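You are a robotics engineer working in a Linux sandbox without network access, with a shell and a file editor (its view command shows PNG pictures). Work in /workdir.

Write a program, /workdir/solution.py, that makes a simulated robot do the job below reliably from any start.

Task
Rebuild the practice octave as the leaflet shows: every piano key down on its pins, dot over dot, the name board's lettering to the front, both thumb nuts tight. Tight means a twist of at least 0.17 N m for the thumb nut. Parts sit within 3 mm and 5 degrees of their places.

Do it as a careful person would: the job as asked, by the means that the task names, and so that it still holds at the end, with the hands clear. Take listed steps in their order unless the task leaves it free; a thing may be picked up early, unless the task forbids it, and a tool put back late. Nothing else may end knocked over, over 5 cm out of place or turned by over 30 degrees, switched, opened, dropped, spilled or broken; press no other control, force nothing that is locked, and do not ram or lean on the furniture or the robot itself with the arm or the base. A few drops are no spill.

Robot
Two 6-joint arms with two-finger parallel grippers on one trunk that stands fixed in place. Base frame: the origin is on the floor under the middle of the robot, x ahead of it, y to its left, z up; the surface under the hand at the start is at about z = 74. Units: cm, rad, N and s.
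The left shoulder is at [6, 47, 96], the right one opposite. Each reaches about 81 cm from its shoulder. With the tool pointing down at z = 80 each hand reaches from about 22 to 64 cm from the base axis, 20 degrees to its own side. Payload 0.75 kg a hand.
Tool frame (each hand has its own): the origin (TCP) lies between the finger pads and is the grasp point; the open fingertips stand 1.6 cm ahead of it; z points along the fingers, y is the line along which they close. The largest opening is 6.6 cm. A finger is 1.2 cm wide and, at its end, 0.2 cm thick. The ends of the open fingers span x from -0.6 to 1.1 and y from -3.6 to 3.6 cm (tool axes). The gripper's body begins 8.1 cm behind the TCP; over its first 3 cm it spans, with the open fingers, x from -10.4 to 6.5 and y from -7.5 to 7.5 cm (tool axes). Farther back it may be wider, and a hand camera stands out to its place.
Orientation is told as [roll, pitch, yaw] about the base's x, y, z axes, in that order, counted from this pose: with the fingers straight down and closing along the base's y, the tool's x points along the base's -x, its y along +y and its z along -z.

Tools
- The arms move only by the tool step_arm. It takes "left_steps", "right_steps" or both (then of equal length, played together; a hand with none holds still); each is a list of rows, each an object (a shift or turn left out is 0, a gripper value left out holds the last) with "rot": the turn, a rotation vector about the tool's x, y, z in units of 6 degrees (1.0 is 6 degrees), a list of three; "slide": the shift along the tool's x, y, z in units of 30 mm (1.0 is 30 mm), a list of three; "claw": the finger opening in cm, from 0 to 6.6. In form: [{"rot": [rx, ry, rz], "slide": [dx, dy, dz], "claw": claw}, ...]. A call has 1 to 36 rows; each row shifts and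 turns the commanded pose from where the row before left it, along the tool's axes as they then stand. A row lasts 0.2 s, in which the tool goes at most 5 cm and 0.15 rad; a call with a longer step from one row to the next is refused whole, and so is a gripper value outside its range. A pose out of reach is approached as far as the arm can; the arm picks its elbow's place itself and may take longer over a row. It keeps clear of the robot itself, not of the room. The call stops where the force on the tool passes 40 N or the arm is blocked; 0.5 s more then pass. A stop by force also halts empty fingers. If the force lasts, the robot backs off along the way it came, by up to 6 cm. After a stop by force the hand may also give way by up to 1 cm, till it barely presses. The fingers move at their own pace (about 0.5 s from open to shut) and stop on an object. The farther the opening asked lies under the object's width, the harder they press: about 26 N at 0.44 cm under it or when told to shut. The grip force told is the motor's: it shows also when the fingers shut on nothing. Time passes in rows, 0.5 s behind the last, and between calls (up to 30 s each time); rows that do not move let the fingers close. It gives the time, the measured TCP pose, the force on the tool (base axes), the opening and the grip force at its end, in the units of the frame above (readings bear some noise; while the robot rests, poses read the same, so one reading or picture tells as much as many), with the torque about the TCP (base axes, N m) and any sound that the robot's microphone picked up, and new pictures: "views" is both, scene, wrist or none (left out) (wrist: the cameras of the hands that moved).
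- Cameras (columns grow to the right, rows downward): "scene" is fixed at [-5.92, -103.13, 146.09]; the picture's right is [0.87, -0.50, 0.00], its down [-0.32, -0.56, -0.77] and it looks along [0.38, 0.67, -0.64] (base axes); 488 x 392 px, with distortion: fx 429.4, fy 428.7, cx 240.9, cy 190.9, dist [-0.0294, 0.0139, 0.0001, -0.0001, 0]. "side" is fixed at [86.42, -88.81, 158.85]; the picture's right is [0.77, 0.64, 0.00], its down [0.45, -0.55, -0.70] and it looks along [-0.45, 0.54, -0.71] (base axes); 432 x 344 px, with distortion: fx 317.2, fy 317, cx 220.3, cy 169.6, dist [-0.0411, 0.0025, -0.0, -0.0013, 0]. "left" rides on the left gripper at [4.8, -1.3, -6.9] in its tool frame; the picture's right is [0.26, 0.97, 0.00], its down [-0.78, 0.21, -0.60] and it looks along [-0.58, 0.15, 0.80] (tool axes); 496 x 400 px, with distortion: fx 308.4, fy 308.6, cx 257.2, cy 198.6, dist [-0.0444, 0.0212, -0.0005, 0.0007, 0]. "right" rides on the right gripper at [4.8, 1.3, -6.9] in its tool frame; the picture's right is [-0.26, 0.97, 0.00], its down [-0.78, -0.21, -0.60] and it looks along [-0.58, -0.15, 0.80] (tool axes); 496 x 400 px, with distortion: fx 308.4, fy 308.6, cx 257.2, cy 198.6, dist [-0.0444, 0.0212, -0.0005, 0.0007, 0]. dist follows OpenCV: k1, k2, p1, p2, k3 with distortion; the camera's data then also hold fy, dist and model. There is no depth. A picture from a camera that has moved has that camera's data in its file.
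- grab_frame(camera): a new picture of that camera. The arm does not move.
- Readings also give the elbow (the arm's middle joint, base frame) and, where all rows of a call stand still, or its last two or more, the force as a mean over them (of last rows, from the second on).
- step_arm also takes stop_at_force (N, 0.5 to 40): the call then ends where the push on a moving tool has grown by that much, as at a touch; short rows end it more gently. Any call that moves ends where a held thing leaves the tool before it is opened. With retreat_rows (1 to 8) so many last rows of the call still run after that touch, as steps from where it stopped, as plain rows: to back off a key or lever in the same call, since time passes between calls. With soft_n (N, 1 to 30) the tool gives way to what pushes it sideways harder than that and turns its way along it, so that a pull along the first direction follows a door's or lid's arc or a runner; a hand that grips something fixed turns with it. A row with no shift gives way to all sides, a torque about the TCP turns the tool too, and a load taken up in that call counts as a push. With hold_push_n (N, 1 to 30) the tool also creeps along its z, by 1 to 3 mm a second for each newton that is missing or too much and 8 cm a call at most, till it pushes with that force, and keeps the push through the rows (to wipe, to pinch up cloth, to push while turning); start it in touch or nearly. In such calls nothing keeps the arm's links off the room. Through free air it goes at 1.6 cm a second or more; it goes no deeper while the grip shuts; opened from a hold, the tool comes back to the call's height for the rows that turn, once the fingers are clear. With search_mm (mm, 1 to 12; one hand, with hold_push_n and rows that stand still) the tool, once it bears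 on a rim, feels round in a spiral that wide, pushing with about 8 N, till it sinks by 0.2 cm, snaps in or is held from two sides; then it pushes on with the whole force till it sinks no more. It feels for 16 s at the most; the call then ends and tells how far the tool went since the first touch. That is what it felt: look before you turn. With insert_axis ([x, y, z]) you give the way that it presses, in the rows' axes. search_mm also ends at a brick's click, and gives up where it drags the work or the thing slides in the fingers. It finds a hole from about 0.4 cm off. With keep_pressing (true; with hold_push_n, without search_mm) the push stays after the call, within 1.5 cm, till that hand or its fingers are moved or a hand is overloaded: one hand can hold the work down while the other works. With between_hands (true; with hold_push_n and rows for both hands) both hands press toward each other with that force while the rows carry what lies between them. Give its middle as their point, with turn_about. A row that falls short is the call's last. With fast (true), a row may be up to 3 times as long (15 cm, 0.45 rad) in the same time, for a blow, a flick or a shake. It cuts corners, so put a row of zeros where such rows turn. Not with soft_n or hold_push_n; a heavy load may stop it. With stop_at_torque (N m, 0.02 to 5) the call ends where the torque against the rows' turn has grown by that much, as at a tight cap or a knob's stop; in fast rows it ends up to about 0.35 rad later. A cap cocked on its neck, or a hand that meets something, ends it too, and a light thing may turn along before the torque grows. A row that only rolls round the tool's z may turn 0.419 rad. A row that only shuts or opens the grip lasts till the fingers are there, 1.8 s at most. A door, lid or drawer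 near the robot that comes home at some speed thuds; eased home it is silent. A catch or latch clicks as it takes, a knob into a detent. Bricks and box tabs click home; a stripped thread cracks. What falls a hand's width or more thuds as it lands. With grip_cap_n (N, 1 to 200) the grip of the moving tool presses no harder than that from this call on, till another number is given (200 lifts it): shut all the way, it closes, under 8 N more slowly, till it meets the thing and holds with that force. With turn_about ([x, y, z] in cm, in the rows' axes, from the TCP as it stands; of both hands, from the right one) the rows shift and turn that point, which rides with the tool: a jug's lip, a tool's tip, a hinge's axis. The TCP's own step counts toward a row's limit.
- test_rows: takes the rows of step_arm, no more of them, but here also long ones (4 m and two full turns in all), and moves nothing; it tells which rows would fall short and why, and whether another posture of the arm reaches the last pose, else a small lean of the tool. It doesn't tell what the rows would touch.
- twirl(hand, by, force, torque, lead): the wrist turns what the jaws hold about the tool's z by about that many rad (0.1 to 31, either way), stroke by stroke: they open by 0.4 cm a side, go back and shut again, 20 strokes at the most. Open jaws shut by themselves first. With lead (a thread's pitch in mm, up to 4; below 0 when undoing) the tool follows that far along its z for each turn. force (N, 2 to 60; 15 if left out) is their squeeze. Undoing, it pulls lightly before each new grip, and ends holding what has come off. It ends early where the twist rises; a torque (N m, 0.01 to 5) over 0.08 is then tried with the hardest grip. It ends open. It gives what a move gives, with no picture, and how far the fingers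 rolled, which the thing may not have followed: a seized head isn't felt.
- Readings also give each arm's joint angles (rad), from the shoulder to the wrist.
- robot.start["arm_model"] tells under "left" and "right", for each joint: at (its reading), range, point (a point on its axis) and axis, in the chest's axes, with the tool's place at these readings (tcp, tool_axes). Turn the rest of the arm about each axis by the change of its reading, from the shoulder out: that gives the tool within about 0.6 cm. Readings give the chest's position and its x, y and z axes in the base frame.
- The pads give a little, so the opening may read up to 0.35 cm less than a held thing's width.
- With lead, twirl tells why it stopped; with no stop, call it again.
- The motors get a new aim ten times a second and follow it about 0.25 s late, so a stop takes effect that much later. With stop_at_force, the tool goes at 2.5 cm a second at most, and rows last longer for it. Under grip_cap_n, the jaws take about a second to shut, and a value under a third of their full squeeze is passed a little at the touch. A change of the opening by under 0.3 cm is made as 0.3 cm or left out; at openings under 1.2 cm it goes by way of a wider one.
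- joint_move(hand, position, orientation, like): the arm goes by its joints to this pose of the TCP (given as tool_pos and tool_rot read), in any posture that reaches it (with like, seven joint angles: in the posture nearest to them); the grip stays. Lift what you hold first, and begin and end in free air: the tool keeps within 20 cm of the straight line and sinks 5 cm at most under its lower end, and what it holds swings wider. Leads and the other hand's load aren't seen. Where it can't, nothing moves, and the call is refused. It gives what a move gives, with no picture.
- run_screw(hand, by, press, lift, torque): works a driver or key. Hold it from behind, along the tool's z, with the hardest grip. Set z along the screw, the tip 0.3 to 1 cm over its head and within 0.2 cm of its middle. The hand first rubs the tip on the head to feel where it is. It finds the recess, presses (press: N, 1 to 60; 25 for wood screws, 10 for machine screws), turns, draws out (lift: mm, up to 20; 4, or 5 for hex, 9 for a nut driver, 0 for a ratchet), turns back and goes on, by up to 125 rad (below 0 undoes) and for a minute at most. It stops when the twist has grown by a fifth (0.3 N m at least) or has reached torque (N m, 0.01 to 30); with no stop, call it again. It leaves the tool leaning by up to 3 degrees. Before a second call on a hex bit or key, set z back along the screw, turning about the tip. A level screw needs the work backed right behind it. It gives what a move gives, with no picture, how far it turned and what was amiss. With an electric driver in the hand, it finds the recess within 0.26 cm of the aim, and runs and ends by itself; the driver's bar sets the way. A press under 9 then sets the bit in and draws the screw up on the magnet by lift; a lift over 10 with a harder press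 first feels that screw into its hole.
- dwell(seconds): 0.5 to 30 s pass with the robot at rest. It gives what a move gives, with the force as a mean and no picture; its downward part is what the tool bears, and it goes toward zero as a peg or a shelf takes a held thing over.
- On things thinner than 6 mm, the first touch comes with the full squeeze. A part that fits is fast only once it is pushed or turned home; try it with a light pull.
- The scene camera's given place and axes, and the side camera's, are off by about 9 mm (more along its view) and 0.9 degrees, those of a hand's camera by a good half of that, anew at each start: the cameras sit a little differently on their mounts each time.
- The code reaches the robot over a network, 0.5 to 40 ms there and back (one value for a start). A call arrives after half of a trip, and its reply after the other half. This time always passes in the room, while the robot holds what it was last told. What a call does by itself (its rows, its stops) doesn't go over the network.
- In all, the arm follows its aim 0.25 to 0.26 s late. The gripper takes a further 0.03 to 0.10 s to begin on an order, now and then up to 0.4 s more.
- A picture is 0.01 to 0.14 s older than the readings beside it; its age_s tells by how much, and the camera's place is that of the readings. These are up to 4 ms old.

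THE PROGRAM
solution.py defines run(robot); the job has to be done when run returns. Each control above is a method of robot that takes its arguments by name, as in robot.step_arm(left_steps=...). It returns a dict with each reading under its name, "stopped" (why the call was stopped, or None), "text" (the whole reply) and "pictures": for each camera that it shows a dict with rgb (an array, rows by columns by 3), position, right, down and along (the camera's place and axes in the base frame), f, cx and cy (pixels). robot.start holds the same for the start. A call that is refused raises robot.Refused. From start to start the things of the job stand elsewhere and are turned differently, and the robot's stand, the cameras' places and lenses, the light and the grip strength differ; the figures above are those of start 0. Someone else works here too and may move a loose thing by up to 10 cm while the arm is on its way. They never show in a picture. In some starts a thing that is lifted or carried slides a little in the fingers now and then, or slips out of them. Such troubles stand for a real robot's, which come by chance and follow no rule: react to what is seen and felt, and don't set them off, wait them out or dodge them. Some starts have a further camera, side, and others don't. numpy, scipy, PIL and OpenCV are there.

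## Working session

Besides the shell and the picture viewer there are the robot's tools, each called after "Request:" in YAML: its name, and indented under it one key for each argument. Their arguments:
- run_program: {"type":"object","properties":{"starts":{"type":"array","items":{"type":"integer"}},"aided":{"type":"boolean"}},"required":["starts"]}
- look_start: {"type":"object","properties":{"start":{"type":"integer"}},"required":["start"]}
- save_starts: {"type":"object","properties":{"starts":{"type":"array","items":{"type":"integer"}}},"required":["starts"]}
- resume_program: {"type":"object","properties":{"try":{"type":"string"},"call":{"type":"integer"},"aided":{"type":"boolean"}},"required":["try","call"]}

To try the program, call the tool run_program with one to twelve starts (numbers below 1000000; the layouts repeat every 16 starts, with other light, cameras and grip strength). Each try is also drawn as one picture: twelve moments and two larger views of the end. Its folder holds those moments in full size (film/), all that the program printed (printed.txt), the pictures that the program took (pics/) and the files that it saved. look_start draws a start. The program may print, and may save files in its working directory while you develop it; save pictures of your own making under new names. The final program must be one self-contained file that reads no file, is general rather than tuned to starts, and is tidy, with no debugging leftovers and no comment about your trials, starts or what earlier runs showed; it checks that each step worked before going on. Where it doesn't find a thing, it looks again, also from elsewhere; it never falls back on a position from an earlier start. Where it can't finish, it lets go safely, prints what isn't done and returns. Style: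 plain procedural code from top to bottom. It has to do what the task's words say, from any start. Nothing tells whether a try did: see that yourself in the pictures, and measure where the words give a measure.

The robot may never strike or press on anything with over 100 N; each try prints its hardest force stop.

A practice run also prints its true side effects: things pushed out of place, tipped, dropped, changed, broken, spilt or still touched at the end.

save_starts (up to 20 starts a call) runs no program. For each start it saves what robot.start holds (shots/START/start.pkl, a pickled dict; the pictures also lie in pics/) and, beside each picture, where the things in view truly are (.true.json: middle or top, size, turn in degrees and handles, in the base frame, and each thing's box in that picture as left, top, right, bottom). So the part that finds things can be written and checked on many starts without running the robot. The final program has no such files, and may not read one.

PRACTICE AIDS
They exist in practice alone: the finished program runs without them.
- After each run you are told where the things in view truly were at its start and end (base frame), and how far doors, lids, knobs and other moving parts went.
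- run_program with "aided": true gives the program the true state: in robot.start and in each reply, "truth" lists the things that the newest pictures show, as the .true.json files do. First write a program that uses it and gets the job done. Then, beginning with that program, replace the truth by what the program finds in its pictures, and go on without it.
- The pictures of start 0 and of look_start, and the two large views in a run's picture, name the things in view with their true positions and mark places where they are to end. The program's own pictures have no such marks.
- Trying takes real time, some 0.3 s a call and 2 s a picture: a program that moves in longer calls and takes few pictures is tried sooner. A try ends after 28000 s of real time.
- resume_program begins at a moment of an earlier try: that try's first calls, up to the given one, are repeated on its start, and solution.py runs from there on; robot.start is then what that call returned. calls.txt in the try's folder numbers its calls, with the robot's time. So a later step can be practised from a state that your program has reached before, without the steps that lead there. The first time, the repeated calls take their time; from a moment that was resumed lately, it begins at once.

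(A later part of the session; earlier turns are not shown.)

```bash
cd /workdir && cat src/f_find.py src/g_survey.py
```

```text
# ---------------------------------------------------------------- finding things on maps seen from above

CELL = 0.3
MAP_XS, MAP_YS = np.arange(-12, 110, CELL), np.arange(-108, 84, CELL)
WORKTOP = ((10, 86), (-84, 60))
ALL_YAWS = np.arange(0, 2 * np.pi, 0.04)
TINT_AXES = np.array([[1, 1, 1], [1, -1, 0], [1, 1, -2]], np.float32) / np.array([[3], [1], [2]], np.float32)
TINT_SPREADS = {"table": (0.2, 0.04, 0.03), "white": (0.13, 0.04, 0.06), "black": (0.2, 0.035, 0.035),
                "mahogany": (0.2, 0.08, 0.06), "felt": (0.2, 0.05, 0.04), "wood": (0.14, 0.035, 0.05),
                "board": (0.17, 0.035, 0.05), "brass": (0.2, 0.04, 0.07)}


def open_pixels(shot):
    """Where a picture is not hidden by the fingers."""
    clear = np.ones(shot.picture["rgb"].shape[:2], np.float32)
    for corners in apply(inverse(shot.arm.mount), shot.fingers.corners):
        flat = corners[:, :2] / np.maximum(corners[:, 2:], 0.3)
        outline = flat * shot.picture["f"] + (shot.picture["cx"], shot.picture["cy"])
        cv2.fillConvexPoly(clear, cv2.convexHull(outline.astype(np.int32)), 0)
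    return cv2.erode(clear, np.ones((11, 11)))


def raw_tints(shot):
    """Brightness and two hues of each pixel."""
    return np.log(cv2.GaussianBlur(shot.picture["rgb"].astype(np.float32), (0, 0), 0.7) + 15) @ TINT_AXES.T


def commonest_hue(shots):
    hues = np.concatenate([raw_tints(shot)[open_pixels(shot) > 0][::7, 1:] for shot in shots])
    counts, first, second = np.histogram2d(*hues.T, 100, ((-0.8, 0.2), (-0.4, 0.6)))
    i, j = np.unravel_index(cv2.GaussianBlur(counts, (0, 0), 3).argmax(), counts.shape)
    return np.array([first[i], second[j]]) + 0.005


@functools.lru_cache(32)
def tints(shot):
    """The picture's tints, evened out by those of the table in it."""
    tint, table = raw_tints(shot), TINT_AXES @ LOG_PAINTS[PAINT["table"]]
    levels = tint[(np.abs(tint[..., 1:] - shot.arm.table_hue).max(2) < 0.06) & (open_pixels(shot) > 0), 0]
    return (tint + table - np.r_[np.median(levels) if len(levels) > 500 else table[0], shot.arm.table_hue]).astype(np.float32)


def likeness(tint, paint):
    miss = (tint - TINT_AXES @ LOG_PAINTS[PAINT[paint]]) / TINT_SPREADS.get(paint, (0.2, 0.12, 0.14))
    return (1 / (1 + np.exp(np.minimum(0.5 * (miss ** 2).sum(-1), 30) - 3.5))).astype(np.float32)


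def expected_paints(shot, things):
    """The paint that the things would show at each pixel."""
    picture = shot.picture
    height, width = picture["rgb"].shape[:2]
    pixels = np.dstack(np.meshgrid(np.arange(1.5, width, 4), np.arange(1.5, height, 4)))
    lens = np.array([[picture["f"], 0, picture["cx"]], [0, picture["f"], picture["cy"]], Z])
    flat = cv2.undistortPoints(pixels.reshape(-1, 1, 2), lens, np.array(picture.get("dist", np.zeros(5))))[:, 0]
    paints = cast(bodies_in(shot, things)[1] + masks_in(shot), flat).paint.reshape(pixels.shape[:2])
    return cv2.resize(paints.astype(np.uint8), (width, height), interpolation=cv2.INTER_NEAREST)


def likenesses(shot, paints, known):
    """How much each pixel looks like each of the paints. What the known things explain counts as table, and half as itself."""
    tint, expected = tints(shot), expected_paints(shot, known)
    alike = {paint: np.minimum(likeness(tint, paint), np.where(expected == PAINT[paint], np.float32(0.5), 1)) for paint in paints}
    alike["table"] = sum(likeness(tint, list(PAINTS)[number]) * (expected == number) for number in np.unique(expected))
    return alike


def make_maps(shots, layers, known=()):
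    """For each (height, paint): how much each cell at that height looks like the paint.

    A cell counts as table if any shot shows the table through it.
    """
    total = np.zeros((len(layers), len(MAP_XS), len(MAP_YS)), np.float32)
    weight = total.copy()
    for shot in shots:
        alike, clear, camera = likenesses(shot, {paint for height, paint in layers}, known), open_pixels(shot), camera_pose(shot)
        near = tuple(slice(*np.searchsorted(axis, (middle - 45, middle + 45))) for axis, middle in zip((MAP_XS, MAP_YS), camera[:2, 3]))
        xs, ys = np.meshgrid(MAP_XS[near[0]], MAP_YS[near[1]], indexing="ij")
        for level in {height for height, paint in layers}:
            points = apply(inverse(camera), np.dstack([xs, ys, np.full(xs.shape, level)]))
            pixels = to_pixels(shot.picture, points[..., :2] / np.maximum(points[..., 2:], 0.1))
            seen = cv2.remap(clear, *pixels, cv2.INTER_NEAREST)
            steep = seen * ((camera[2, 3] - level) / np.linalg.norm(points, axis=2)) ** 4
            for n, (height, paint) in enumerate(layers):
                if height == level:
                    value = cv2.remap(alike[paint], *pixels, cv2.INTER_LINEAR)
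                    if paint == "table":
                        total[n][near] = np.maximum(total[n][near], value * seen)
                        weight[n][near] = np.maximum(weight[n][near], seen)
                    else:
                        total[n][near] += value * steep
                        weight[n][near] += steep
    return (total + 0.004) / (weight + 0.01)


def stencil(form, rest):
    """Points on and around the top of a shape that lies in the pose rest: places, layers on the maps and weights."""
    corners = apply(rest, form.corners.reshape(-1, 3))
    spans = [np.linspace(low + 0.3, high - 0.3, min(int((high - low) / 1.2), 9) * 2 + 3)
             for low, high in zip(corners.min(0)[:2], corners.max(0)[:2])]
    points = np.array(list(itertools.product(*(np.r_[span[0] - 0.9, span, span[-1] + 0.9] for span in spans))))
    met = cast([(form, pose((0, 0, 9000), DOWN) @ rest)], points * [-1, 1] / (9000 - corners[:, 2].max()))
    inside = met.body == 0
    distance = np.linalg.norm(points[:, None] - points[inside], axis=2)
    heights = np.round((9000 - met.depth[inside][distance.argmin(1)] - 0.2) / 0.6) * 0.6 + 0.2
    around = ~inside & (distance.min(1) > 0.8)
    kept = inside | around
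    layers = [(round(height, 1), list(PAINTS)[paint]) for height, paint in zip(heights[kept], met.paint[kept])]
    weights = np.where(inside, 0.65 / inside.sum(), 0.35 / around.sum())
    return Record(points=points[kept], layers=layers, weights=weights[kept].astype(np.float32), rest=rest)


def search(shots, stencils, area, yaws, count, known=()):
    """For each stencil the best places in the area, as (score, pose)."""
    layers = sorted({layer for item in stencils for layer in item.layers})
    maps = make_maps(shots, layers, known)
    within = np.outer(*((axis > low) & (axis < high) for axis, (low, high) in zip((MAP_XS, MAP_YS), area)))
    results = []
    for item in stencils:
        numbers = np.array([layers.index(layer) for layer in item.layers])
        central = numbers[np.linalg.norm(item.points, axis=1) < 1.3]
        seeds = np.flatnonzero(within & (maps[[n for n in central if layers[n][1] != "table"]].max(0) > 0.41))
        scores = np.zeros((len(yaws), len(seeds)), np.float32)
        for n, yaw in enumerate(yaws):
            rows, columns = np.round(item.points @ turn(Z * yaw)[:2, :2].T / CELL).astype(int).T
            for jump, weight in zip(numbers * within.size + rows * len(MAP_YS) + columns, item.weights):
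                scores[n] += weight * maps.ravel()[seeds + jump]
        places = np.c_[MAP_XS[seeds // len(MAP_YS)], MAP_YS[seeds % len(MAP_YS)]]
        best, found = scores.max(0), []
        while len(found) < count and best.any():
            n = best.argmax()
            a = flat_pose(*places[n], 0, yaws[scores[:, n].argmax()])
            found.append((float(best[n]), a @ item.rest))
            best[(np.abs((places - places[n]) @ a[:2, :2]) < item.points.max(0) * [0.8, 1]).all(1)] = 0
        results.append(found)
    return results


# ---------------------------------------------------------------- the first look round

FRAME_AREA = ((14, 45), (-44, 16))


def find_frame(bench, arm, shots):
    """Finds the frame in one arm's shots and with it that arm's joint offsets; where it is known about, it is sought there."""
    frame, pattern = bench.frame, stencil(bench.frame.form, pose(Z * TABLE))
    hits, area = [], FRAME_AREA
    if frame.pose is not None:
        hits, area = [(1.0, frame.pose, shot) for shot in shots], [(value - 7, value + 7) for value in frame.pose[:2, 3]]
    hits += [(*hit, shot) for shot in shots for hit in search([shot], [pattern], area, np.arange(-0.4, 0.41, 0.04), 2)[0]]
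    hits.sort(key=lambda hit: -hit[0])
    for score, frame.pose, first in hits[:8]:
        arm.offsets = np.zeros(6)
        for shot in shots:
            shot.slack = np.zeros(6)
        for chosen in ([first], shots):
            match = refine(chosen, [frame], {frame: lying(frame.pose, 10, 0.3)}, WIDE, [arm])[frame]
            if match.share < 0.35:
                break
        else:
            return frame.pose
    frame.pose = None
    raise Setback("the frame is not in sight")


def join_arms(bench, seen):
    """Turns each arm about its shoulder till both see the frame in one place."""
    swings = [np.r_[np.cross(Z, a[:3, 3] - arm.shoulder)[:2], 25] for arm, a in zip(bench.arms, seen)]
    apart = gap(*seen)[[0, 1, 5]] * [1, 1, 25]
    angles = np.linalg.lstsq(np.c_[swings[0], -swings[1]], apart, rcond=None)[0]
    for arm, angle in zip(bench.arms, angles):
        arm.offsets = arm.offsets + angle * np.eye(6)[0]
    first = bench.arms[0]
    bench.frame.pose = pose(first.shoulder, turn(Z * angles[0])) @ pose(-first.shoulder) @ seen[0]


def footprint(form, a, margin=0.0):
    return cv2.convexHull(np.float32([corner[:2] + margin * np.array(side) for corner in apply(a, form.corners.reshape(-1, 3))
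                                      for side in ((1, 0), (0, 1), (-1, 0), (0, -1))]))


def top_of(thing):
    return apply(thing.pose, thing.form.corners)[..., 2].max()


def taken(bench, part, a):
    """Whether a good share of the room that the part would fill in the pose a belongs to another thing."""
    own = footprint(part.form, a)
    return any(cv2.intersectConvexConvex(own, footprint(thing.form, thing.pose))[0] > 0.3 * cv2.contourArea(own)
               and top_of(thing) > a[2, 3] + 0.5 for thing in bench.things
               if thing.pose is not None and thing not in (part, bench.platform))


def sample_tints(shots, things, part, points, normal):
    """Tints of points on one face of a part (NaN where hidden), from the shot that shows them best, and how well."""
    best, found = 0, None
    for shot in shots:
        shown, bodies = bodies_in(shot, things)
        if part in shown:
            a = bodies[shown.index(part)][1]
            places = apply(a, points)
            flat = places[:, :2] / np.maximum(places[:, 2:], 0.1)
            clear = cast(bodies + masks_in(shot), flat).depth > places[:, 2] - 0.3
            clear &= colours_at(shot.picture, flat[None])[1][0]
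            middle = places.mean(0)
            size = -(a[:3, :3] @ normal) @ middle / norm(middle) ** 2 * clear.mean() ** 2
            if size > best and clear.mean() > 0.6:
                best, found = size, cv2.remap(tints(shot), *to_pixels(shot.picture, flat[None]), cv2.INTER_LINEAR)[0]
                found[~clear] = np.nan
    return best, found


def dot_name(shots, things, key):
    """Which white key this is, by the colour of its dot; None where the dot does not show."""
    ring = [(-11.17 + 0.55 * np.cos(angle), 0.55 * np.sin(angle), 1.8) for angle in np.arange(18) * np.pi / 9]
    beside = [(-11.17 + ahead * x, aside * y, 1.8) for x, y in ((0.75, 0.8), (1.0, 0.55), (1.1, 0.1))
              for ahead in (1, -1) for aside in (1, -1)]
    size, found = sample_tints(shots, things, key, ring + beside, Z)
    if size < 0.01:
        return None
    dot = found[:18] - np.nanmedian(found[18:], axis=0)
    dot = np.nanmedian(dot[np.argsort(-np.abs(dot).sum(1))[:12]], axis=0)
    known = (LOG_PAINTS[[PAINT[colour] for colour in WHITE_KEYS]] - LOG_PAINTS[PAINT["white"]]) @ TINT_AXES.T
    misses = np.hypot(np.angle((dot[1:] @ (1, 1j)) / (known[:, 1:] @ (1, 1j))), 0.7 * (dot[0] - 0.9 * known[:, 0]))
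    return list(WHITE_KEYS)[misses.argmin()] + " key" if misses.min() < 0.4 and norm(dot[1:]) > 0.13 else None


def lettered_side(shots, things, board):
    """On which side of its y axis the name board has its gold lettering: 1, -1, or None where neither side shows."""
    sides = []
    for side in (1, -1):
        points = [(x, side * 0.51, z) for x in np.linspace(-4.5, 4.5, 70) for z in np.linspace(1.2, 2.7, 10)]
        size, found = sample_tints(shots, things, board, points, Y * side)
        if size > 0.006:
            low, high = np.nanpercentile(found[:, 2], (20, 92))
            sides.append((size, side if high - low > 0.1 else -side))
    return max(sides)[1] if sides else None


def best_shots(shots, point, count):
    """The shots that have the point nearest and well in view."""
    places = [apply(inverse(camera_pose(shot)), point) for shot in shots]
    costs = [norm(p) + 100 * (np.abs(p[:2]) > p[2] * np.array([0.7, 0.55])).any() for p in places]
    return [shots[n] for n in np.argsort(costs)[:count]]


def try_place(bench, shots, part, a):
    """Fits a part to the shots near the pose a; gives the share of its edges that were found."""
    part.pose = a
    chosen = [Record(**vars(shot)) for shot in best_shots(shots, a[:3, 3], 3)]
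    return refine(chosen, [part, *near(bench, part, 3)], {part: lying(a, 1.0, 0.08)}, WIDE[3:])[part].share


def settle(bench, shots, part, a):
    """The same, with tries farther along the part where the first does not convince, and a cheek block both ways round."""
    best = (-1, a)
    for along in (0, 1.6, -1.6, 3.2, -3.2):
        for yaw in (0, np.pi) if part.kind == "cheek" else (0,):
            share = try_place(bench, shots, part, nudged(a @ pose(X * along), np.r_[0, 0, 0, Z * yaw]))
            best = max(best, (share, part.pose), key=lambda item: item[0])
        if best[0] > 0.42 or part.kind == "nut":
            break
    share, part.pose = best
    return share


def near(bench, part, distance):
    outline = footprint(part.form, part.pose, distance)
    return [thing for thing in bench.things if thing is not part and thing.pose is not None
            and cv2.intersectConvexConvex(outline, footprint(thing.form, thing.pose))[0] > 0]


def locate(bench, shots):
    """Seeks the parts that stand upright on the table."""
    models = {part.kind: Record(**vars(part)) for part in bench.parts if part.pose is None}.values()
    results = search(shots, [stencil(model.form, pose(Z * TABLE)) for model in models], WORKTOP, ALL_YAWS, 14)
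    hits = sorted(((*hit, model) for model, found in zip(models, results) for hit in found if hit[0] > 0.5), key=lambda hit: -hit[0])
    for score, a, model in hits + [hit for hit in hits if hit[2].kind == "white"][:8]:
        kin = ("white", "wide") if model.kind in ("white", "wide") else (model.kind,)
        wanted = [part for part in bench.parts if part.pose is None and part.kind in kin]
        if not wanted or taken(bench, model, a):
            continue
        part = wanted[0]
        if len(kin) > 1:
            probe = Record(**vars(model))
            share = settle(bench, shots, probe, a)
            name = dot_name(shots, [probe, *near(bench, probe, 10)], probe)
            named = [key for key in wanted if key.name == name]
            if not named:
                for key in wanted:
                    key.last_seen = probe.pose if key.last_seen is None and name is None and share > 0.25 else key.last_seen
                continue
            part = named[0]
            a = probe.pose @ pose(Y * (model.tail - part.tail))
        if settle(bench, shots, part, a) < 0.25 or taken(bench, part, part.pose):
            part.pose = None
        elif part.kind == "name":
            orient(bench, shots, part)


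def orient(bench, shots, bar):
    """Of the four poses in which a bar looks the same, takes the likeliest; the name board's lettering tells its front."""
    before = bar.pose if bar.last_seen is None else bar.last_seen
    alike = [bar.pose @ turned_over(bar, axis * np.pi) for axis in (0 * X, X, Y, Z)]
    side = lettered_side(shots, [bar, *near(bench, bar, 10)], bar) if bar.kind == "name" else 0
    if side is None:
        return lose(bar)
    alike = [a for a in alike if side * a[:3, 1] @ bar.pose[:3, 1] >= 0]
    bar.pose = max(alike, key=lambda a: 2 * a[2, 2] + a[:3, 0] @ before[:3, 0])


# ---------------------------------------------------------------- finding a part that has fallen or been moved

ON_TABLE = ((0, 0),)  # pitch, and height above the table
ON_THINGS = ((0, 1.7), (0, 3.2), (0, 4.7), (0, SHELF - TABLE), *itertools.product((0.12, -0.12, 0.24, -0.24), (0, 2.2)))
ANY_WAY = np.array([1.0, 1.0, 1.0, 0.25, 0.08, 0.08])
SURE, LIKELY = 0.38, 0.25


def sides_of(part):
    """The sides on which a part can be told to lie."""
    return range(2 if part.kind in (*BARS, "nut") else 4)


def colour_gain(shots, part, others):
    """By how much the colours where a part would show agree better with it than with its absence."""
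    points = part_points(part)[::1 + 2 * int(part.form.high[0] > 8)]
    middles = np.array([section(part, along)[0] for along in points[:, 0]])
    points = np.vstack([middles + 0.6 * (points - middles) * way for way in ((1, 1, 1), (1, 1, 0), (1, 0, 1))])
    gains = []
    for shot in shots:
        shown, bodies = bodies_in(shot, [part, *others])
        if part in shown:
            places = apply(bodies[0][1], points)
            flat = places[:, :2] / np.maximum(places[:, 2:], 0.1)
            tint = cv2.remap(tints(shot), *to_pixels(shot.picture, flat[None]), cv2.INTER_LINEAR)[0]
            present, absent = (cast(bodies[first:] + masks_in(shot), flat) for first in (0, 1))
            misses = [(tint - shaded(met, camera_pose(shot)[2, :3]) @ TINT_AXES.T) / (0.4, 0.09, 0.1) for met in (present, absent)]
            gain = np.subtract(*((1 + (miss ** 2).sum(1) / 3) ** -2 for miss in misses))
            gains += list(gain[colours_at(shot.picture, flat[None])[1][0] & (present.body == 0)])
    return sum(gains) / (len(gains) + 5)


def judge(bench, shots, part, a, schedule):
    """Fits a part near the pose a, free to tilt; gives how well it matches there, and the pose."""
    probe = Record(**{**vars(part), "pose": a})
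    others, shots = near(bench, probe, 6), best_shots(shots, a[:3, 3], 4)
    match = refine(shots, [probe, *others], {probe: ANY_WAY}, schedule, slack=None)[probe]
    spine = apply(probe.pose, [section(part, along)[0] for along in np.linspace(-0.9, 0.9, 13) * part.form.high[0]])
    sunk = clearance(bench, spine) < -0.1 or apply(probe.pose, part_points(part))[:, 2].min() < TABLE - 0.5
    colours = np.clip(4 * colour_gain(shots, probe, others), 0.1, 1)
    return (0.7 * match.overall + 0.3 * match.share) * colours * (not sunk), probe.pose


def variants(part, a):
    """The part on the same line as in the pose a: on each of its sides, and either way round."""
    yaws = (0,) if part.kind in (*BARS, "nut") else (0, np.pi)
    return [a @ turned_over(part, Z * yaw) @ turned_over(part, X * side * np.pi / 2) for yaw in yaws for side in sides_of(part)]


def best_pose(bench, shots, part, area):
    """Seeks one part whichever way it lies, on the table or on other things; gives how well it matches and the pose."""
    tried = [(0.0, part.last_seen)]
    for tilts in (ON_TABLE, ON_THINGS):
        patterns = [stencil(part.form, shifted(tilted(part, side, pitch), Z * (TABLE + height)))
                    for side in sides_of(part) for pitch, height in tilts]
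        hits = sorted(sum(search(shots, patterns, area, ALL_YAWS, 3, bench.things), []), key=lambda hit: -hit[0])
        seeds, lines = [], []
        for score, a in hits:
            line = apply(a, [(along * part.form.high[0], 0, part.form.high[2] / 2) for along in (1, -1)])
            if len(lines) < 7 and all(min(np.abs(line - other).max(), np.abs(line[::-1] - other).max()) > 1.3 for other in lines):
                lines.append(line)
                seeds += variants(part, a)
        if part.last_seen is not None:
            seeds += [part.last_seen, *near_place(bench, part)] * (tilts is ON_TABLE)
        rough = sorted((judge(bench, shots, part, a, WIDE[2:5]) for a in seeds), key=lambda item: -item[0])
        better = [judge(bench, shots, part, a @ pose(X * along), WIDE[3:]) for score, a in rough[:3]
                  for along in (0, 1.2, -1.2)[:1 if part.kind == "nut" else 3]]
        tried += [item for item in better if fits_name(bench, shots, part, item[1])]
        best = max(tried, key=lambda item: item[0])
        if best[0] > SURE:
            again = [judge(bench, shots, part, a, WIDE[2:]) for a in variants(part, best[1])[1:]]
            return max([best, *again], key=lambda item: item[0])
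    return best


def near_place(bench, part):
    """Poses in which the part would be in its place or hang over it."""
    return [bench.frame.pose @ part.place @ pose(Z * (height + abs(pitch) * part.form.high[0]), turn(Y * pitch))
            for height in (0, 1.5) for pitch in (0, 0.06, -0.06, 0.12, -0.12)]


def fits_name(bench, shots, part, a):
    """Whether nothing tells against this being the part: a white key must not show another's dot."""
    probe = Record(**{**vars(part), "pose": a})
    return part.kind not in ("white", "wide") or dot_name(shots, [probe, *near(bench, probe, 10)], probe) in (part.name, None)


def adopt(bench, shots, part, a):
    """Takes the pose a as the part's; one that nearly rests on the table or the shelf is made to do so exactly."""
    part.pose, part.askew = a, True
    if part.kind in BARS or (part.kind == "nut" and a[2, 2] < 0):
        orient(bench, shots, part)
    if part.pose is None:
        return
    for side, level in itertools.product(sides_up(part), (TABLE, SHELF)):
        rest = resting(part, side)
        moved = part.pose @ inverse(rest)
        rest = flat_pose(*moved[:2, 3], level, yaw_of(moved)) @ rest
        if np.abs(apply(rest - part.pose, part_points(part))[:, 2]).max() < 0.55:
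            part.askew = False
            try_place(bench, shots, part, rest)
    corners = apply(inverse(bench.frame.pose @ part.place) @ part.pose, part.form.corners)
    if (corners > part.form.low - 0.45).all() and (corners < part.form.high + 0.45 + Z * 0.5 * (part.kind == "nut")).all():
        part.base = bench.frame
```

```bash
cd /workdir && cat src/h_room.py src/i_start.py
```

```text
# ---------------------------------------------------------------- room for the hands

LEAFLET_LEAN = 0.25


def lattice(first, second, counts):
    """Points that fill the solid between two rectangles, each given as (xs, ys, z)."""
    u, v, w = (share.ravel() for share in np.meshgrid(*(np.linspace(0, 1, count) for count in counts)))
    ends = [np.c_[xs[0] + u * (xs[1] - xs[0]), ys[0] + v * (ys[1] - ys[0]), np.full(len(u), z)] for xs, ys, z in (first, second)]
    return ends[0] + w[:, None] * (ends[1] - ends[0])


def block(xs, ys, zs, counts):
    return lattice((xs, ys, zs[0]), (xs, ys, zs[1]), counts)


FINGER_POINTS = np.vstack([lattice(((-0.2, 0.8), (0, 0.16), 1.63), ((-1.35, 1.43), (0.32, 1.6), -1.55), (5, 2, 8)),
                           lattice(((-1.5, 1.5), (0.36, 1.8), -2.0), ((-2.5, 2.1), (0.6, 3.0), -4.4), (5, 3, 4)),
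                           block((-3.2, 3.25), (0.55, 3.1), (-5.2, -7.5), (5, 2, 2))])
BODY_POINTS = np.vstack([block((-2.5, 2.5), (-7.5, 7.5), (-8, -11), (3, 9, 2)), block((-10.4, -4), (-2.2, 2.2), (-8, -12), (4, 3, 2)),
                         block((3, 6.5), (-2.6, 2.6), (-6, -9), (3, 3, 2)), block((-3, 3), (-3, 3), (-13, -22), (2, 2, 4))])
HAND_BALLS = np.array([(0, 0, -0.5, 2.5), (0, 3.5, -5, 3.5), (0, -3.5, -5, 3.5), (0, 5, -9.5, 3.2), (0, -5, -9.5, 3.2),
                       (-7.5, 0, -10, 3.6), (4, 0, -7.5, 3.2), (0, 0, -11, 4.5), (0, 0, -16, 4.5)])


def hand_points(opening):
    finger = FINGER_POINTS + Y * opening / 2
    return np.vstack([finger, finger * [1, -1, 1], BODY_POINTS])


def clearance(bench, points, ignored=()):
    """About how far the points are from the nearest thing; below zero inside one."""
    least = 3.0
    for thing in bench.things:
        if thing.pose is not None and thing not in ignored:
            own = apply(inverse(thing.pose), points)
            own = own[((own > thing.form.low - least) & (own < thing.form.high + least)).all(1)]
            if len(own):
                corners = thing.form.corners
                close = ((corners.max(1) > own.min(0) - least) & (corners.min(1) < own.max(0) + least)).all(1)
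                planes = thing.form.planes[close]
                least = (planes[..., :3] @ own.T + planes[..., 3:]).max(1).min(initial=least)
    rows = (points[:, 0] - LEAFLET_LEAN * (points[:, 2] - TABLE) - MAP_XS[0]) / CELL
    columns = (points[:, 1] - MAP_YS[0]) / CELL
    cells = np.clip(np.c_[rows, columns].astype(int), 0, np.array(bench.backdrop.shape) - 1)
    return min(least, bench.backdrop[cells[:, 0], cells[:, 1]].min() - 0.5)


def map_table(bench, shots):
    """Notes which map cells are table, and how far each is from the large things behind the parts, such as the leaflet."""
    table = make_maps(shots, [(TABLE, "table")], bench.things)[0] > 0.45
    bench.worktop = cv2.morphologyEx(table.astype(np.uint8), cv2.MORPH_CLOSE, np.ones((15, 15)))
    large = cv2.morphologyEx((~table & (MAP_XS > 57)[:, None]).astype(np.uint8), cv2.MORPH_OPEN, np.ones((35, 35)))
    bench.backdrop = cv2.distanceTransform(1 - large, cv2.DIST_L2, 5) * CELL


def arm_balls(arm, a):
    """Middles and radii of balls that together hold the arm when its tool has the pose a."""
    q = joints_for(arm, a)[0]
    elbow = arm.shoulder + UPPER_ARM * turn(Z * q[0]) @ turn(Y * (q[1] + ELBOW_LEAN)) @ Z
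    forearm = np.linspace(elbow, apply(a, -Z * HAND), 7)
    return np.vstack([apply(a, HAND_BALLS[:, :3]), forearm]), np.r_[HAND_BALLS[:, 3], [4.5] * 7]


def arm_gap(bench, arm, a):
    """How near the arm comes to the other one when its tool has the pose a."""
    other = other_arm(bench, arm)
    fixed, radii = arm_balls(other, other.pose)
    return (np.linalg.norm(arm_balls(arm, a)[0][:, None] - fixed, axis=2) - radii - radii[:, None]).min()


def room_at(bench, arm, poses, opening):
    """The room that the hand and what it holds have in each of these poses."""
    points = hand_points(opening)
    if arm.held:
        points = np.vstack([points, apply(arm.held.grip, part_points(arm.held))])
    return np.array([min(arm_gap(bench, arm, a) - 1.5, clearance(bench, apply(a, points), [arm.held])) for a in poses])


def drawn_in(arm, a, spare=0.4):
    """The pose, moved toward the shoulder as far as the reach requires."""
    wrist = wrists(arm, a[None])[0]
    level = np.sqrt(max((REACH - spare) ** 2 - wrist[2] ** 2, 1))
    return shifted(a, -wrist * [1, 1, 0] * max(1 - level / norm(wrist[:2]), 0))


def ways_to(arm, target):
    """Lists of stations from where the hand is to the target, the low and short ones first."""
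    hub = arm.shoulder + [28, -arm.sign * 18, 0]
    for aside in (0 * X, 3 * X, -3 * X, 3 * Y, -3 * Y):
        start = drawn_in(arm, shifted(arm.pose, aside), 0.1)
        for height, by_hub in ((0, False), (84, False), (87, False), (90, False), (94, False), (92, True), (100, True)):
            ends = [drawn_in(arm, shifted(a, Z * max(height - a[2, 3], 0))) for a in (start, target)]
            middle = route(arm, ends)
            middle = pose((*hub[:2], height), middle[len(middle) // 2][:3, :3])
            stations = ((start, aside.any()), (ends[0], height > start[2, 3]), (middle, by_hub), (ends[1], height > target[2, 3]))
            yield [a for a, needed in stations if needed] + [target]


def travel(bench, arm, target, claw=None):
    """Takes the hand to a pose above the work, on the lowest way that leaves it room, and a load more room."""
    arm.trim = np.eye(4)
    read_arms(bench, bench.reply)
    ends, best = np.array([arm.pose, target]), (-np.inf, -np.inf, None)
    opening = arm.opening if claw is None else max(claw, arm.opening)
    at_ends = room_at(bench, arm, ends, opening)
    for number, stations in enumerate(ways_to(arm, target)):
        if best[1] >= 0 or (number == 7 and best[0] >= 0):
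            break
        path = route(arm, [arm.pose, *stations], 0.5)
        if spare_reach(arm, path).min() > -0.6:
            room, away = room_at(bench, arm, path, opening), np.linalg.norm(path[:, None, :2, 3] - ends[:, :2, 3], axis=2)
            wanted = np.minimum((at_ends - 0.1 * np.abs(at_ends) - 0.1 + 0.25 * away).min(1), 2.5 if arm.held else 1.2)
            lack = min((room - np.minimum(wanted, 0.3)).min(), 0)
            best = max(best, (lack, (room - wanted).min(), stations), key=lambda item: item[:2])
    if best[0] < 0:
        raise Setback("there is no free way for the hand")
    if not move(bench, arm, *best[2], claw=claw):
        raise Setback("the hand met something on its way")


def make_way(bench, arm):
    """Parks the other arm at its own side."""
    other = other_arm(bench, arm)
    rest = hand_pose((30, other.sign * 52, 99), -other.sign * 0.2)
    if norm(other.pose[:3, 3] - rest[:3, 3]) > 12:
        travel(bench, other, rest)


def snap(bench, arm):
    play(bench, arm, [{}], views="wrist")
    return take_shot(bench, arm)


def trim_by(bench, shot):
    """Corrects the arm's pose by what was learnt from its newest shot."""
    shot.arm.trim = camera_pose(shot) @ inverse(camera_pose(shot) @ inverse(twist(shot.slack)))
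    read_arms(bench, bench.reply)
    bench.shot = shot


def look(bench, arm, spreads):
    """Takes a picture and fits the camera and the things named in spreads to it."""
    shot = snap(bench, arm)
    matches = refine([shot], bench.things, spreads, MEDIUM)
    trim_by(bench, shot)
    return matches


def viewpoint(bench, arm, point, yaw, distance=22.0, slant=0.35):
    """A tool pose within reach from which the camera sees the point: as near as may be to this heading and slant."""
    sight = arm.mount[:3, :3] @ np.array([0, -0.17, 1]) / np.hypot(0.17, 1)
    choices = []
    for turned, tilt, farther in itertools.product((0, 0.4, -0.4, 0.8, -0.8, 1.3, -1.3), (0, 0.2, 0.4, 0.6), (0, 5, 10, 16)):
        a = hand_pose((0, 0, 0), yaw + turned, 0.45 - slant - tilt)
        a[:3, 3] = point - a[:3, :3] @ (arm.mount[:3, 3] + sight * (distance + farther))
        choices.append((abs(turned) + 2 * tilt + farther / 12, a))
    for cost, a in sorted(choices, key=lambda choice: choice[0]):
        if spare_reach(arm, a)[0] > 0.5 and a[2, 3] > 82 and room_at(bench, arm, [a], 6.6)[0] > 2:
            return a
    return None


def view(bench, arm, point, yaw, **wishes):
    """A list with one shot of the point, or with none where it cannot be seen."""
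    a = viewpoint(bench, arm, point, yaw, **wishes)
    if a is None:
        return []
    make_way(bench, arm)
    travel(bench, arm, a, claw=None if arm.held else 6.6)
    return [snap(bench, arm)]


def heading(arm, point):
    return np.arctan2(point[1] - arm.shoulder[1], point[0] - arm.shoulder[0])


def nearest_arm(bench, point):
    return min(bench.arms, key=lambda arm: norm(point - arm.shoulder))


# ---------------------------------------------------------------- getting to know the bench

FIRST_VIEWS = {  # x, y, z, yaw and pitch of the tool
    "right": ((28, -60, 100, 0.26, 0.25), (48, -60, 99, 0.26, 0.15), (50, -42, 99, 0.26, 0.1), (28, -42, 100, 0.26, 0.25),
              (26, -26, 100, 0.26, 0.25), (46, -24, 98, 0.26, 0.05), (27, -9, 100, 0.26, 0.25)),
    "left": ((28, 37, 100, -0.26, 0.25), (49, 34, 99, -0.26, 0.15), (46, 14, 98, -0.26, 0.05), (28, 21, 100, -0.26, 0.25),
             (27, 5, 100, -0.26, 0.25)),
}


def set_up(robot):
    bench = Record(robot=robot, arms=[make_arm(robot.start, side) for side in ("right", "left")], parts=make_parts(),
                   frame=make_part("frame", "fixed", frame_solids()), platform=make_platform(),
                   backdrop=np.full((len(MAP_XS), len(MAP_YS)), 99.0), doubt=None, least_match=0.15, upset=False)
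    bench.things = [bench.frame, bench.platform, *bench.parts]
    read_arms(bench, robot.start)
    return bench


def sweep(bench, arm):
    """Shots of the arm's half of the table, each time from a little elsewhere."""
    make_way(bench, arm)
    shots, aside = [], (0, 5, -5)[arm.sweeps % 3]
    arm.sweeps += 1
    for x, y, z, yaw, pitch in FIRST_VIEWS[arm.side]:
        travel(bench, arm, drawn_in(arm, hand_pose((x, y + aside, z), yaw - aside / 20, pitch)), claw=6.6)
        shots.append(snap(bench, arm))
    return shots


def calibrate(bench):
    """Looks over the table with both hands, finds the frame and learns the errors of the joints and cameras."""
    shots, seen = [], []
    for arm in bench.arms:
        own = sweep(bench, arm)
        arm.mount = twist(np.median([mount_in(shot) for shot in own], axis=0))
        arm.table_hue = commonest_hue(own)
        if bench.frame.pose is None:
            find_frame(bench, arm, own[-3:])
        middle, close = apply(bench.frame.pose, (12, 0, BOARD)), []
        for turned, slant in ((0, 0.5), (-1.0, 0.3), (1.2, 0.2)):
            close += view(bench, arm, middle, heading(arm, middle) + turned, distance=24 + 3 * arm.sweeps, slant=slant)
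        seen.append(find_frame(bench, arm, close + own[-1:]))
        shots += own + close
    join_arms(bench, seen)
    refine(shots, [bench.frame, bench.platform], {bench.frame: lying(bench.frame.pose, 10, 0.3)}, MEDIUM, bench.arms)
    return shots


def loose_parts(bench):
    return [part for part in bench.parts if part.pose is not None and part.base is None and part.holder is None]


def freedom(part, shift, angle):
    """The spread of a loose part's pose: one that rests on a level top can only slide and turn."""
    return np.repeat([shift, angle], 3) * [1, 0.3, 0.3, 1, 0.5, 0.5] if part.askew else lying(part.pose, shift, angle)


def survey(bench):
    """Finds the frame and the parts."""
    shots = calibrate(bench)
    locate(bench, shots)
    spreads = {thing: lying(thing.pose, 1, 0.1) for thing in [bench.frame, *loose_parts(bench)]}
    refine(shots, bench.things, spreads, FINE, bench.arms)
    map_table(bench, shots)
    bench.home = bench.frame.pose
    return True


def complete_survey(bench):
    """Seeks what the first look round missed; of parts that are alike, the leftmost is then meant for the leftmost place."""
    seek_all(bench)
    for kind in ("black", "cheek", "nut"):
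        alike = [part for part in loose_parts(bench) if part.kind == kind]
        for part, a in zip(alike, sorted((part.pose for part in alike), key=lambda a: -a[1, 3])):
            part.pose = a
    return True


def place_frame(bench, a):
    bench.frame.pose = a
    for part in bench.parts:
        if part.base:
            part.pose = a @ part.place


def check_frame(bench, match):
    if match.count > 200 and match.overall < bench.least_match:
        bench.doubt = match.overall
        raise Setback("the frame does not look as it should")


def seek_frame(bench):
    """Finds the frame anew, with what is on it, near where it was."""
    frame, before = bench.frame, bench.frame.pose
    middle = apply(before, (12, 0, BOARD))
    solids = frame.solids + [Record(points=apply(part.place, item.points), paint=item.paint, traced=False)
                             for part in bench.parts if part.base for item in part.solids]
    pattern, area = stencil(shape(solids), pose(Z * TABLE)), [(value - 15, value + 15) for value in before[:2, 3]]
    arms = sorted((arm for arm in bench.arms if not arm.held), key=lambda arm: norm(middle - arm.shoulder))
    for arm, distance in itertools.product(arms, (28, 38)):
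        shots = [shot for turned in (0, -0.8, 0.8) for shot in view(bench, arm, middle, heading(arm, middle) + turned, distance=distance)]
        tried = []
        for score, a in [(0, before), *search(shots, [pattern], area, yaw_of(before) + np.arange(-0.6, 0.61, 0.04), 1)[0]]:
            place_frame(bench, a)
            match = refine([Record(**vars(shot)) for shot in shots], bench.things, {frame: lying(a, 1, 0.05)}, WIDE)[frame]
            tried.append((min(match.overall, 1.3 * match.share), frame.pose))
        score, a = max(tried, key=lambda item: item[0])
        note("frame sought", [s for s, a in tried], gap(before, a))
        place_frame(bench, a if score > 0.25 else before)
        if score > 0.25:
            unmoved = bench.doubt and norm(gap(before, a) * [1, 1, 1, 20, 20, 20]) < 0.4
            bench.least_match, bench.doubt = 0.7 * bench.doubt if unmoved else 0.15, None
            return take_stock(bench, shots)
    raise Setback("the frame is not in sight")


def views_round(bench, a, length):
    """Shots of the place where a thing of this half length was in the pose a, and of what lies round it."""
    shots, middle = [], np.r_[a[:2, 3], 2 + (SHELF if a[0, 3] < SHELF_EDGE and a[2, 3] > SHELF - 1 else TABLE)]
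    arm = nearest_arm(bench, middle)
    for ahead, aside in ((0, 0), (-1, 0), (0, 1), (1, 0), (0, -1)):
        shift = turn(Z * yaw_of(a)) @ (ahead * max(length, 7), aside * 8, 0)
        yaw = np.arctan2(shift[1], shift[0]) if ahead else heading(arm, middle)
        shots += view(bench, arm, middle + shift, yaw, distance=25, slant=0.45)
    return shots


def take_stock(bench, shots):
    """Fits the shots to what is known, and forgets the loose parts that are no longer where they were."""
    spreads = {part: freedom(part, 0.3, 0.02) for part in loose_parts(bench)}
    matches = refine(shots, bench.things, {bench.frame: lying(bench.frame.pose, 0.1, 0.005), **spreads}, MEDIUM)
    for part in spreads:
        if matches[part].count > 100 and matches[part].overall < 0.15:
            note("absent", part.name, matches[part].overall, matches[part].share, matches[part].count)
            lose(part)


def seek(bench, part):
    """Looks for a part round where it was last seen, then over the whole table, and then round what looked like it there."""
    for close in (True, False, True):
        if close and part.last_seen is None:
            continue
        area = [(value - 18, value + 18) for value in part.last_seen[:2, 3]] if close else WORKTOP
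        shots = views_round(bench, part.last_seen, part.form.high[0]) if close else sum((sweep(bench, arm) for arm in bench.arms), [])
        take_stock(bench, shots)
        score, a = best_pose(bench, shots, part, area)
        note("sought", part.name, close, score, a is not None and untwist(a))
        if close and score > LIKELY:
            adopt(bench, shots, part, a)
        if part.pose is not None:
            break
        part.last_seen = a if score > 0.6 * LIKELY else part.last_seen
    part.sought = True


def seek_all(bench):
    """Seeks the parts that have gone missing, since the hands could run into them."""
    for part in bench.parts:
        if part.pose is None and not part.sought:
            seek(bench, part)
```

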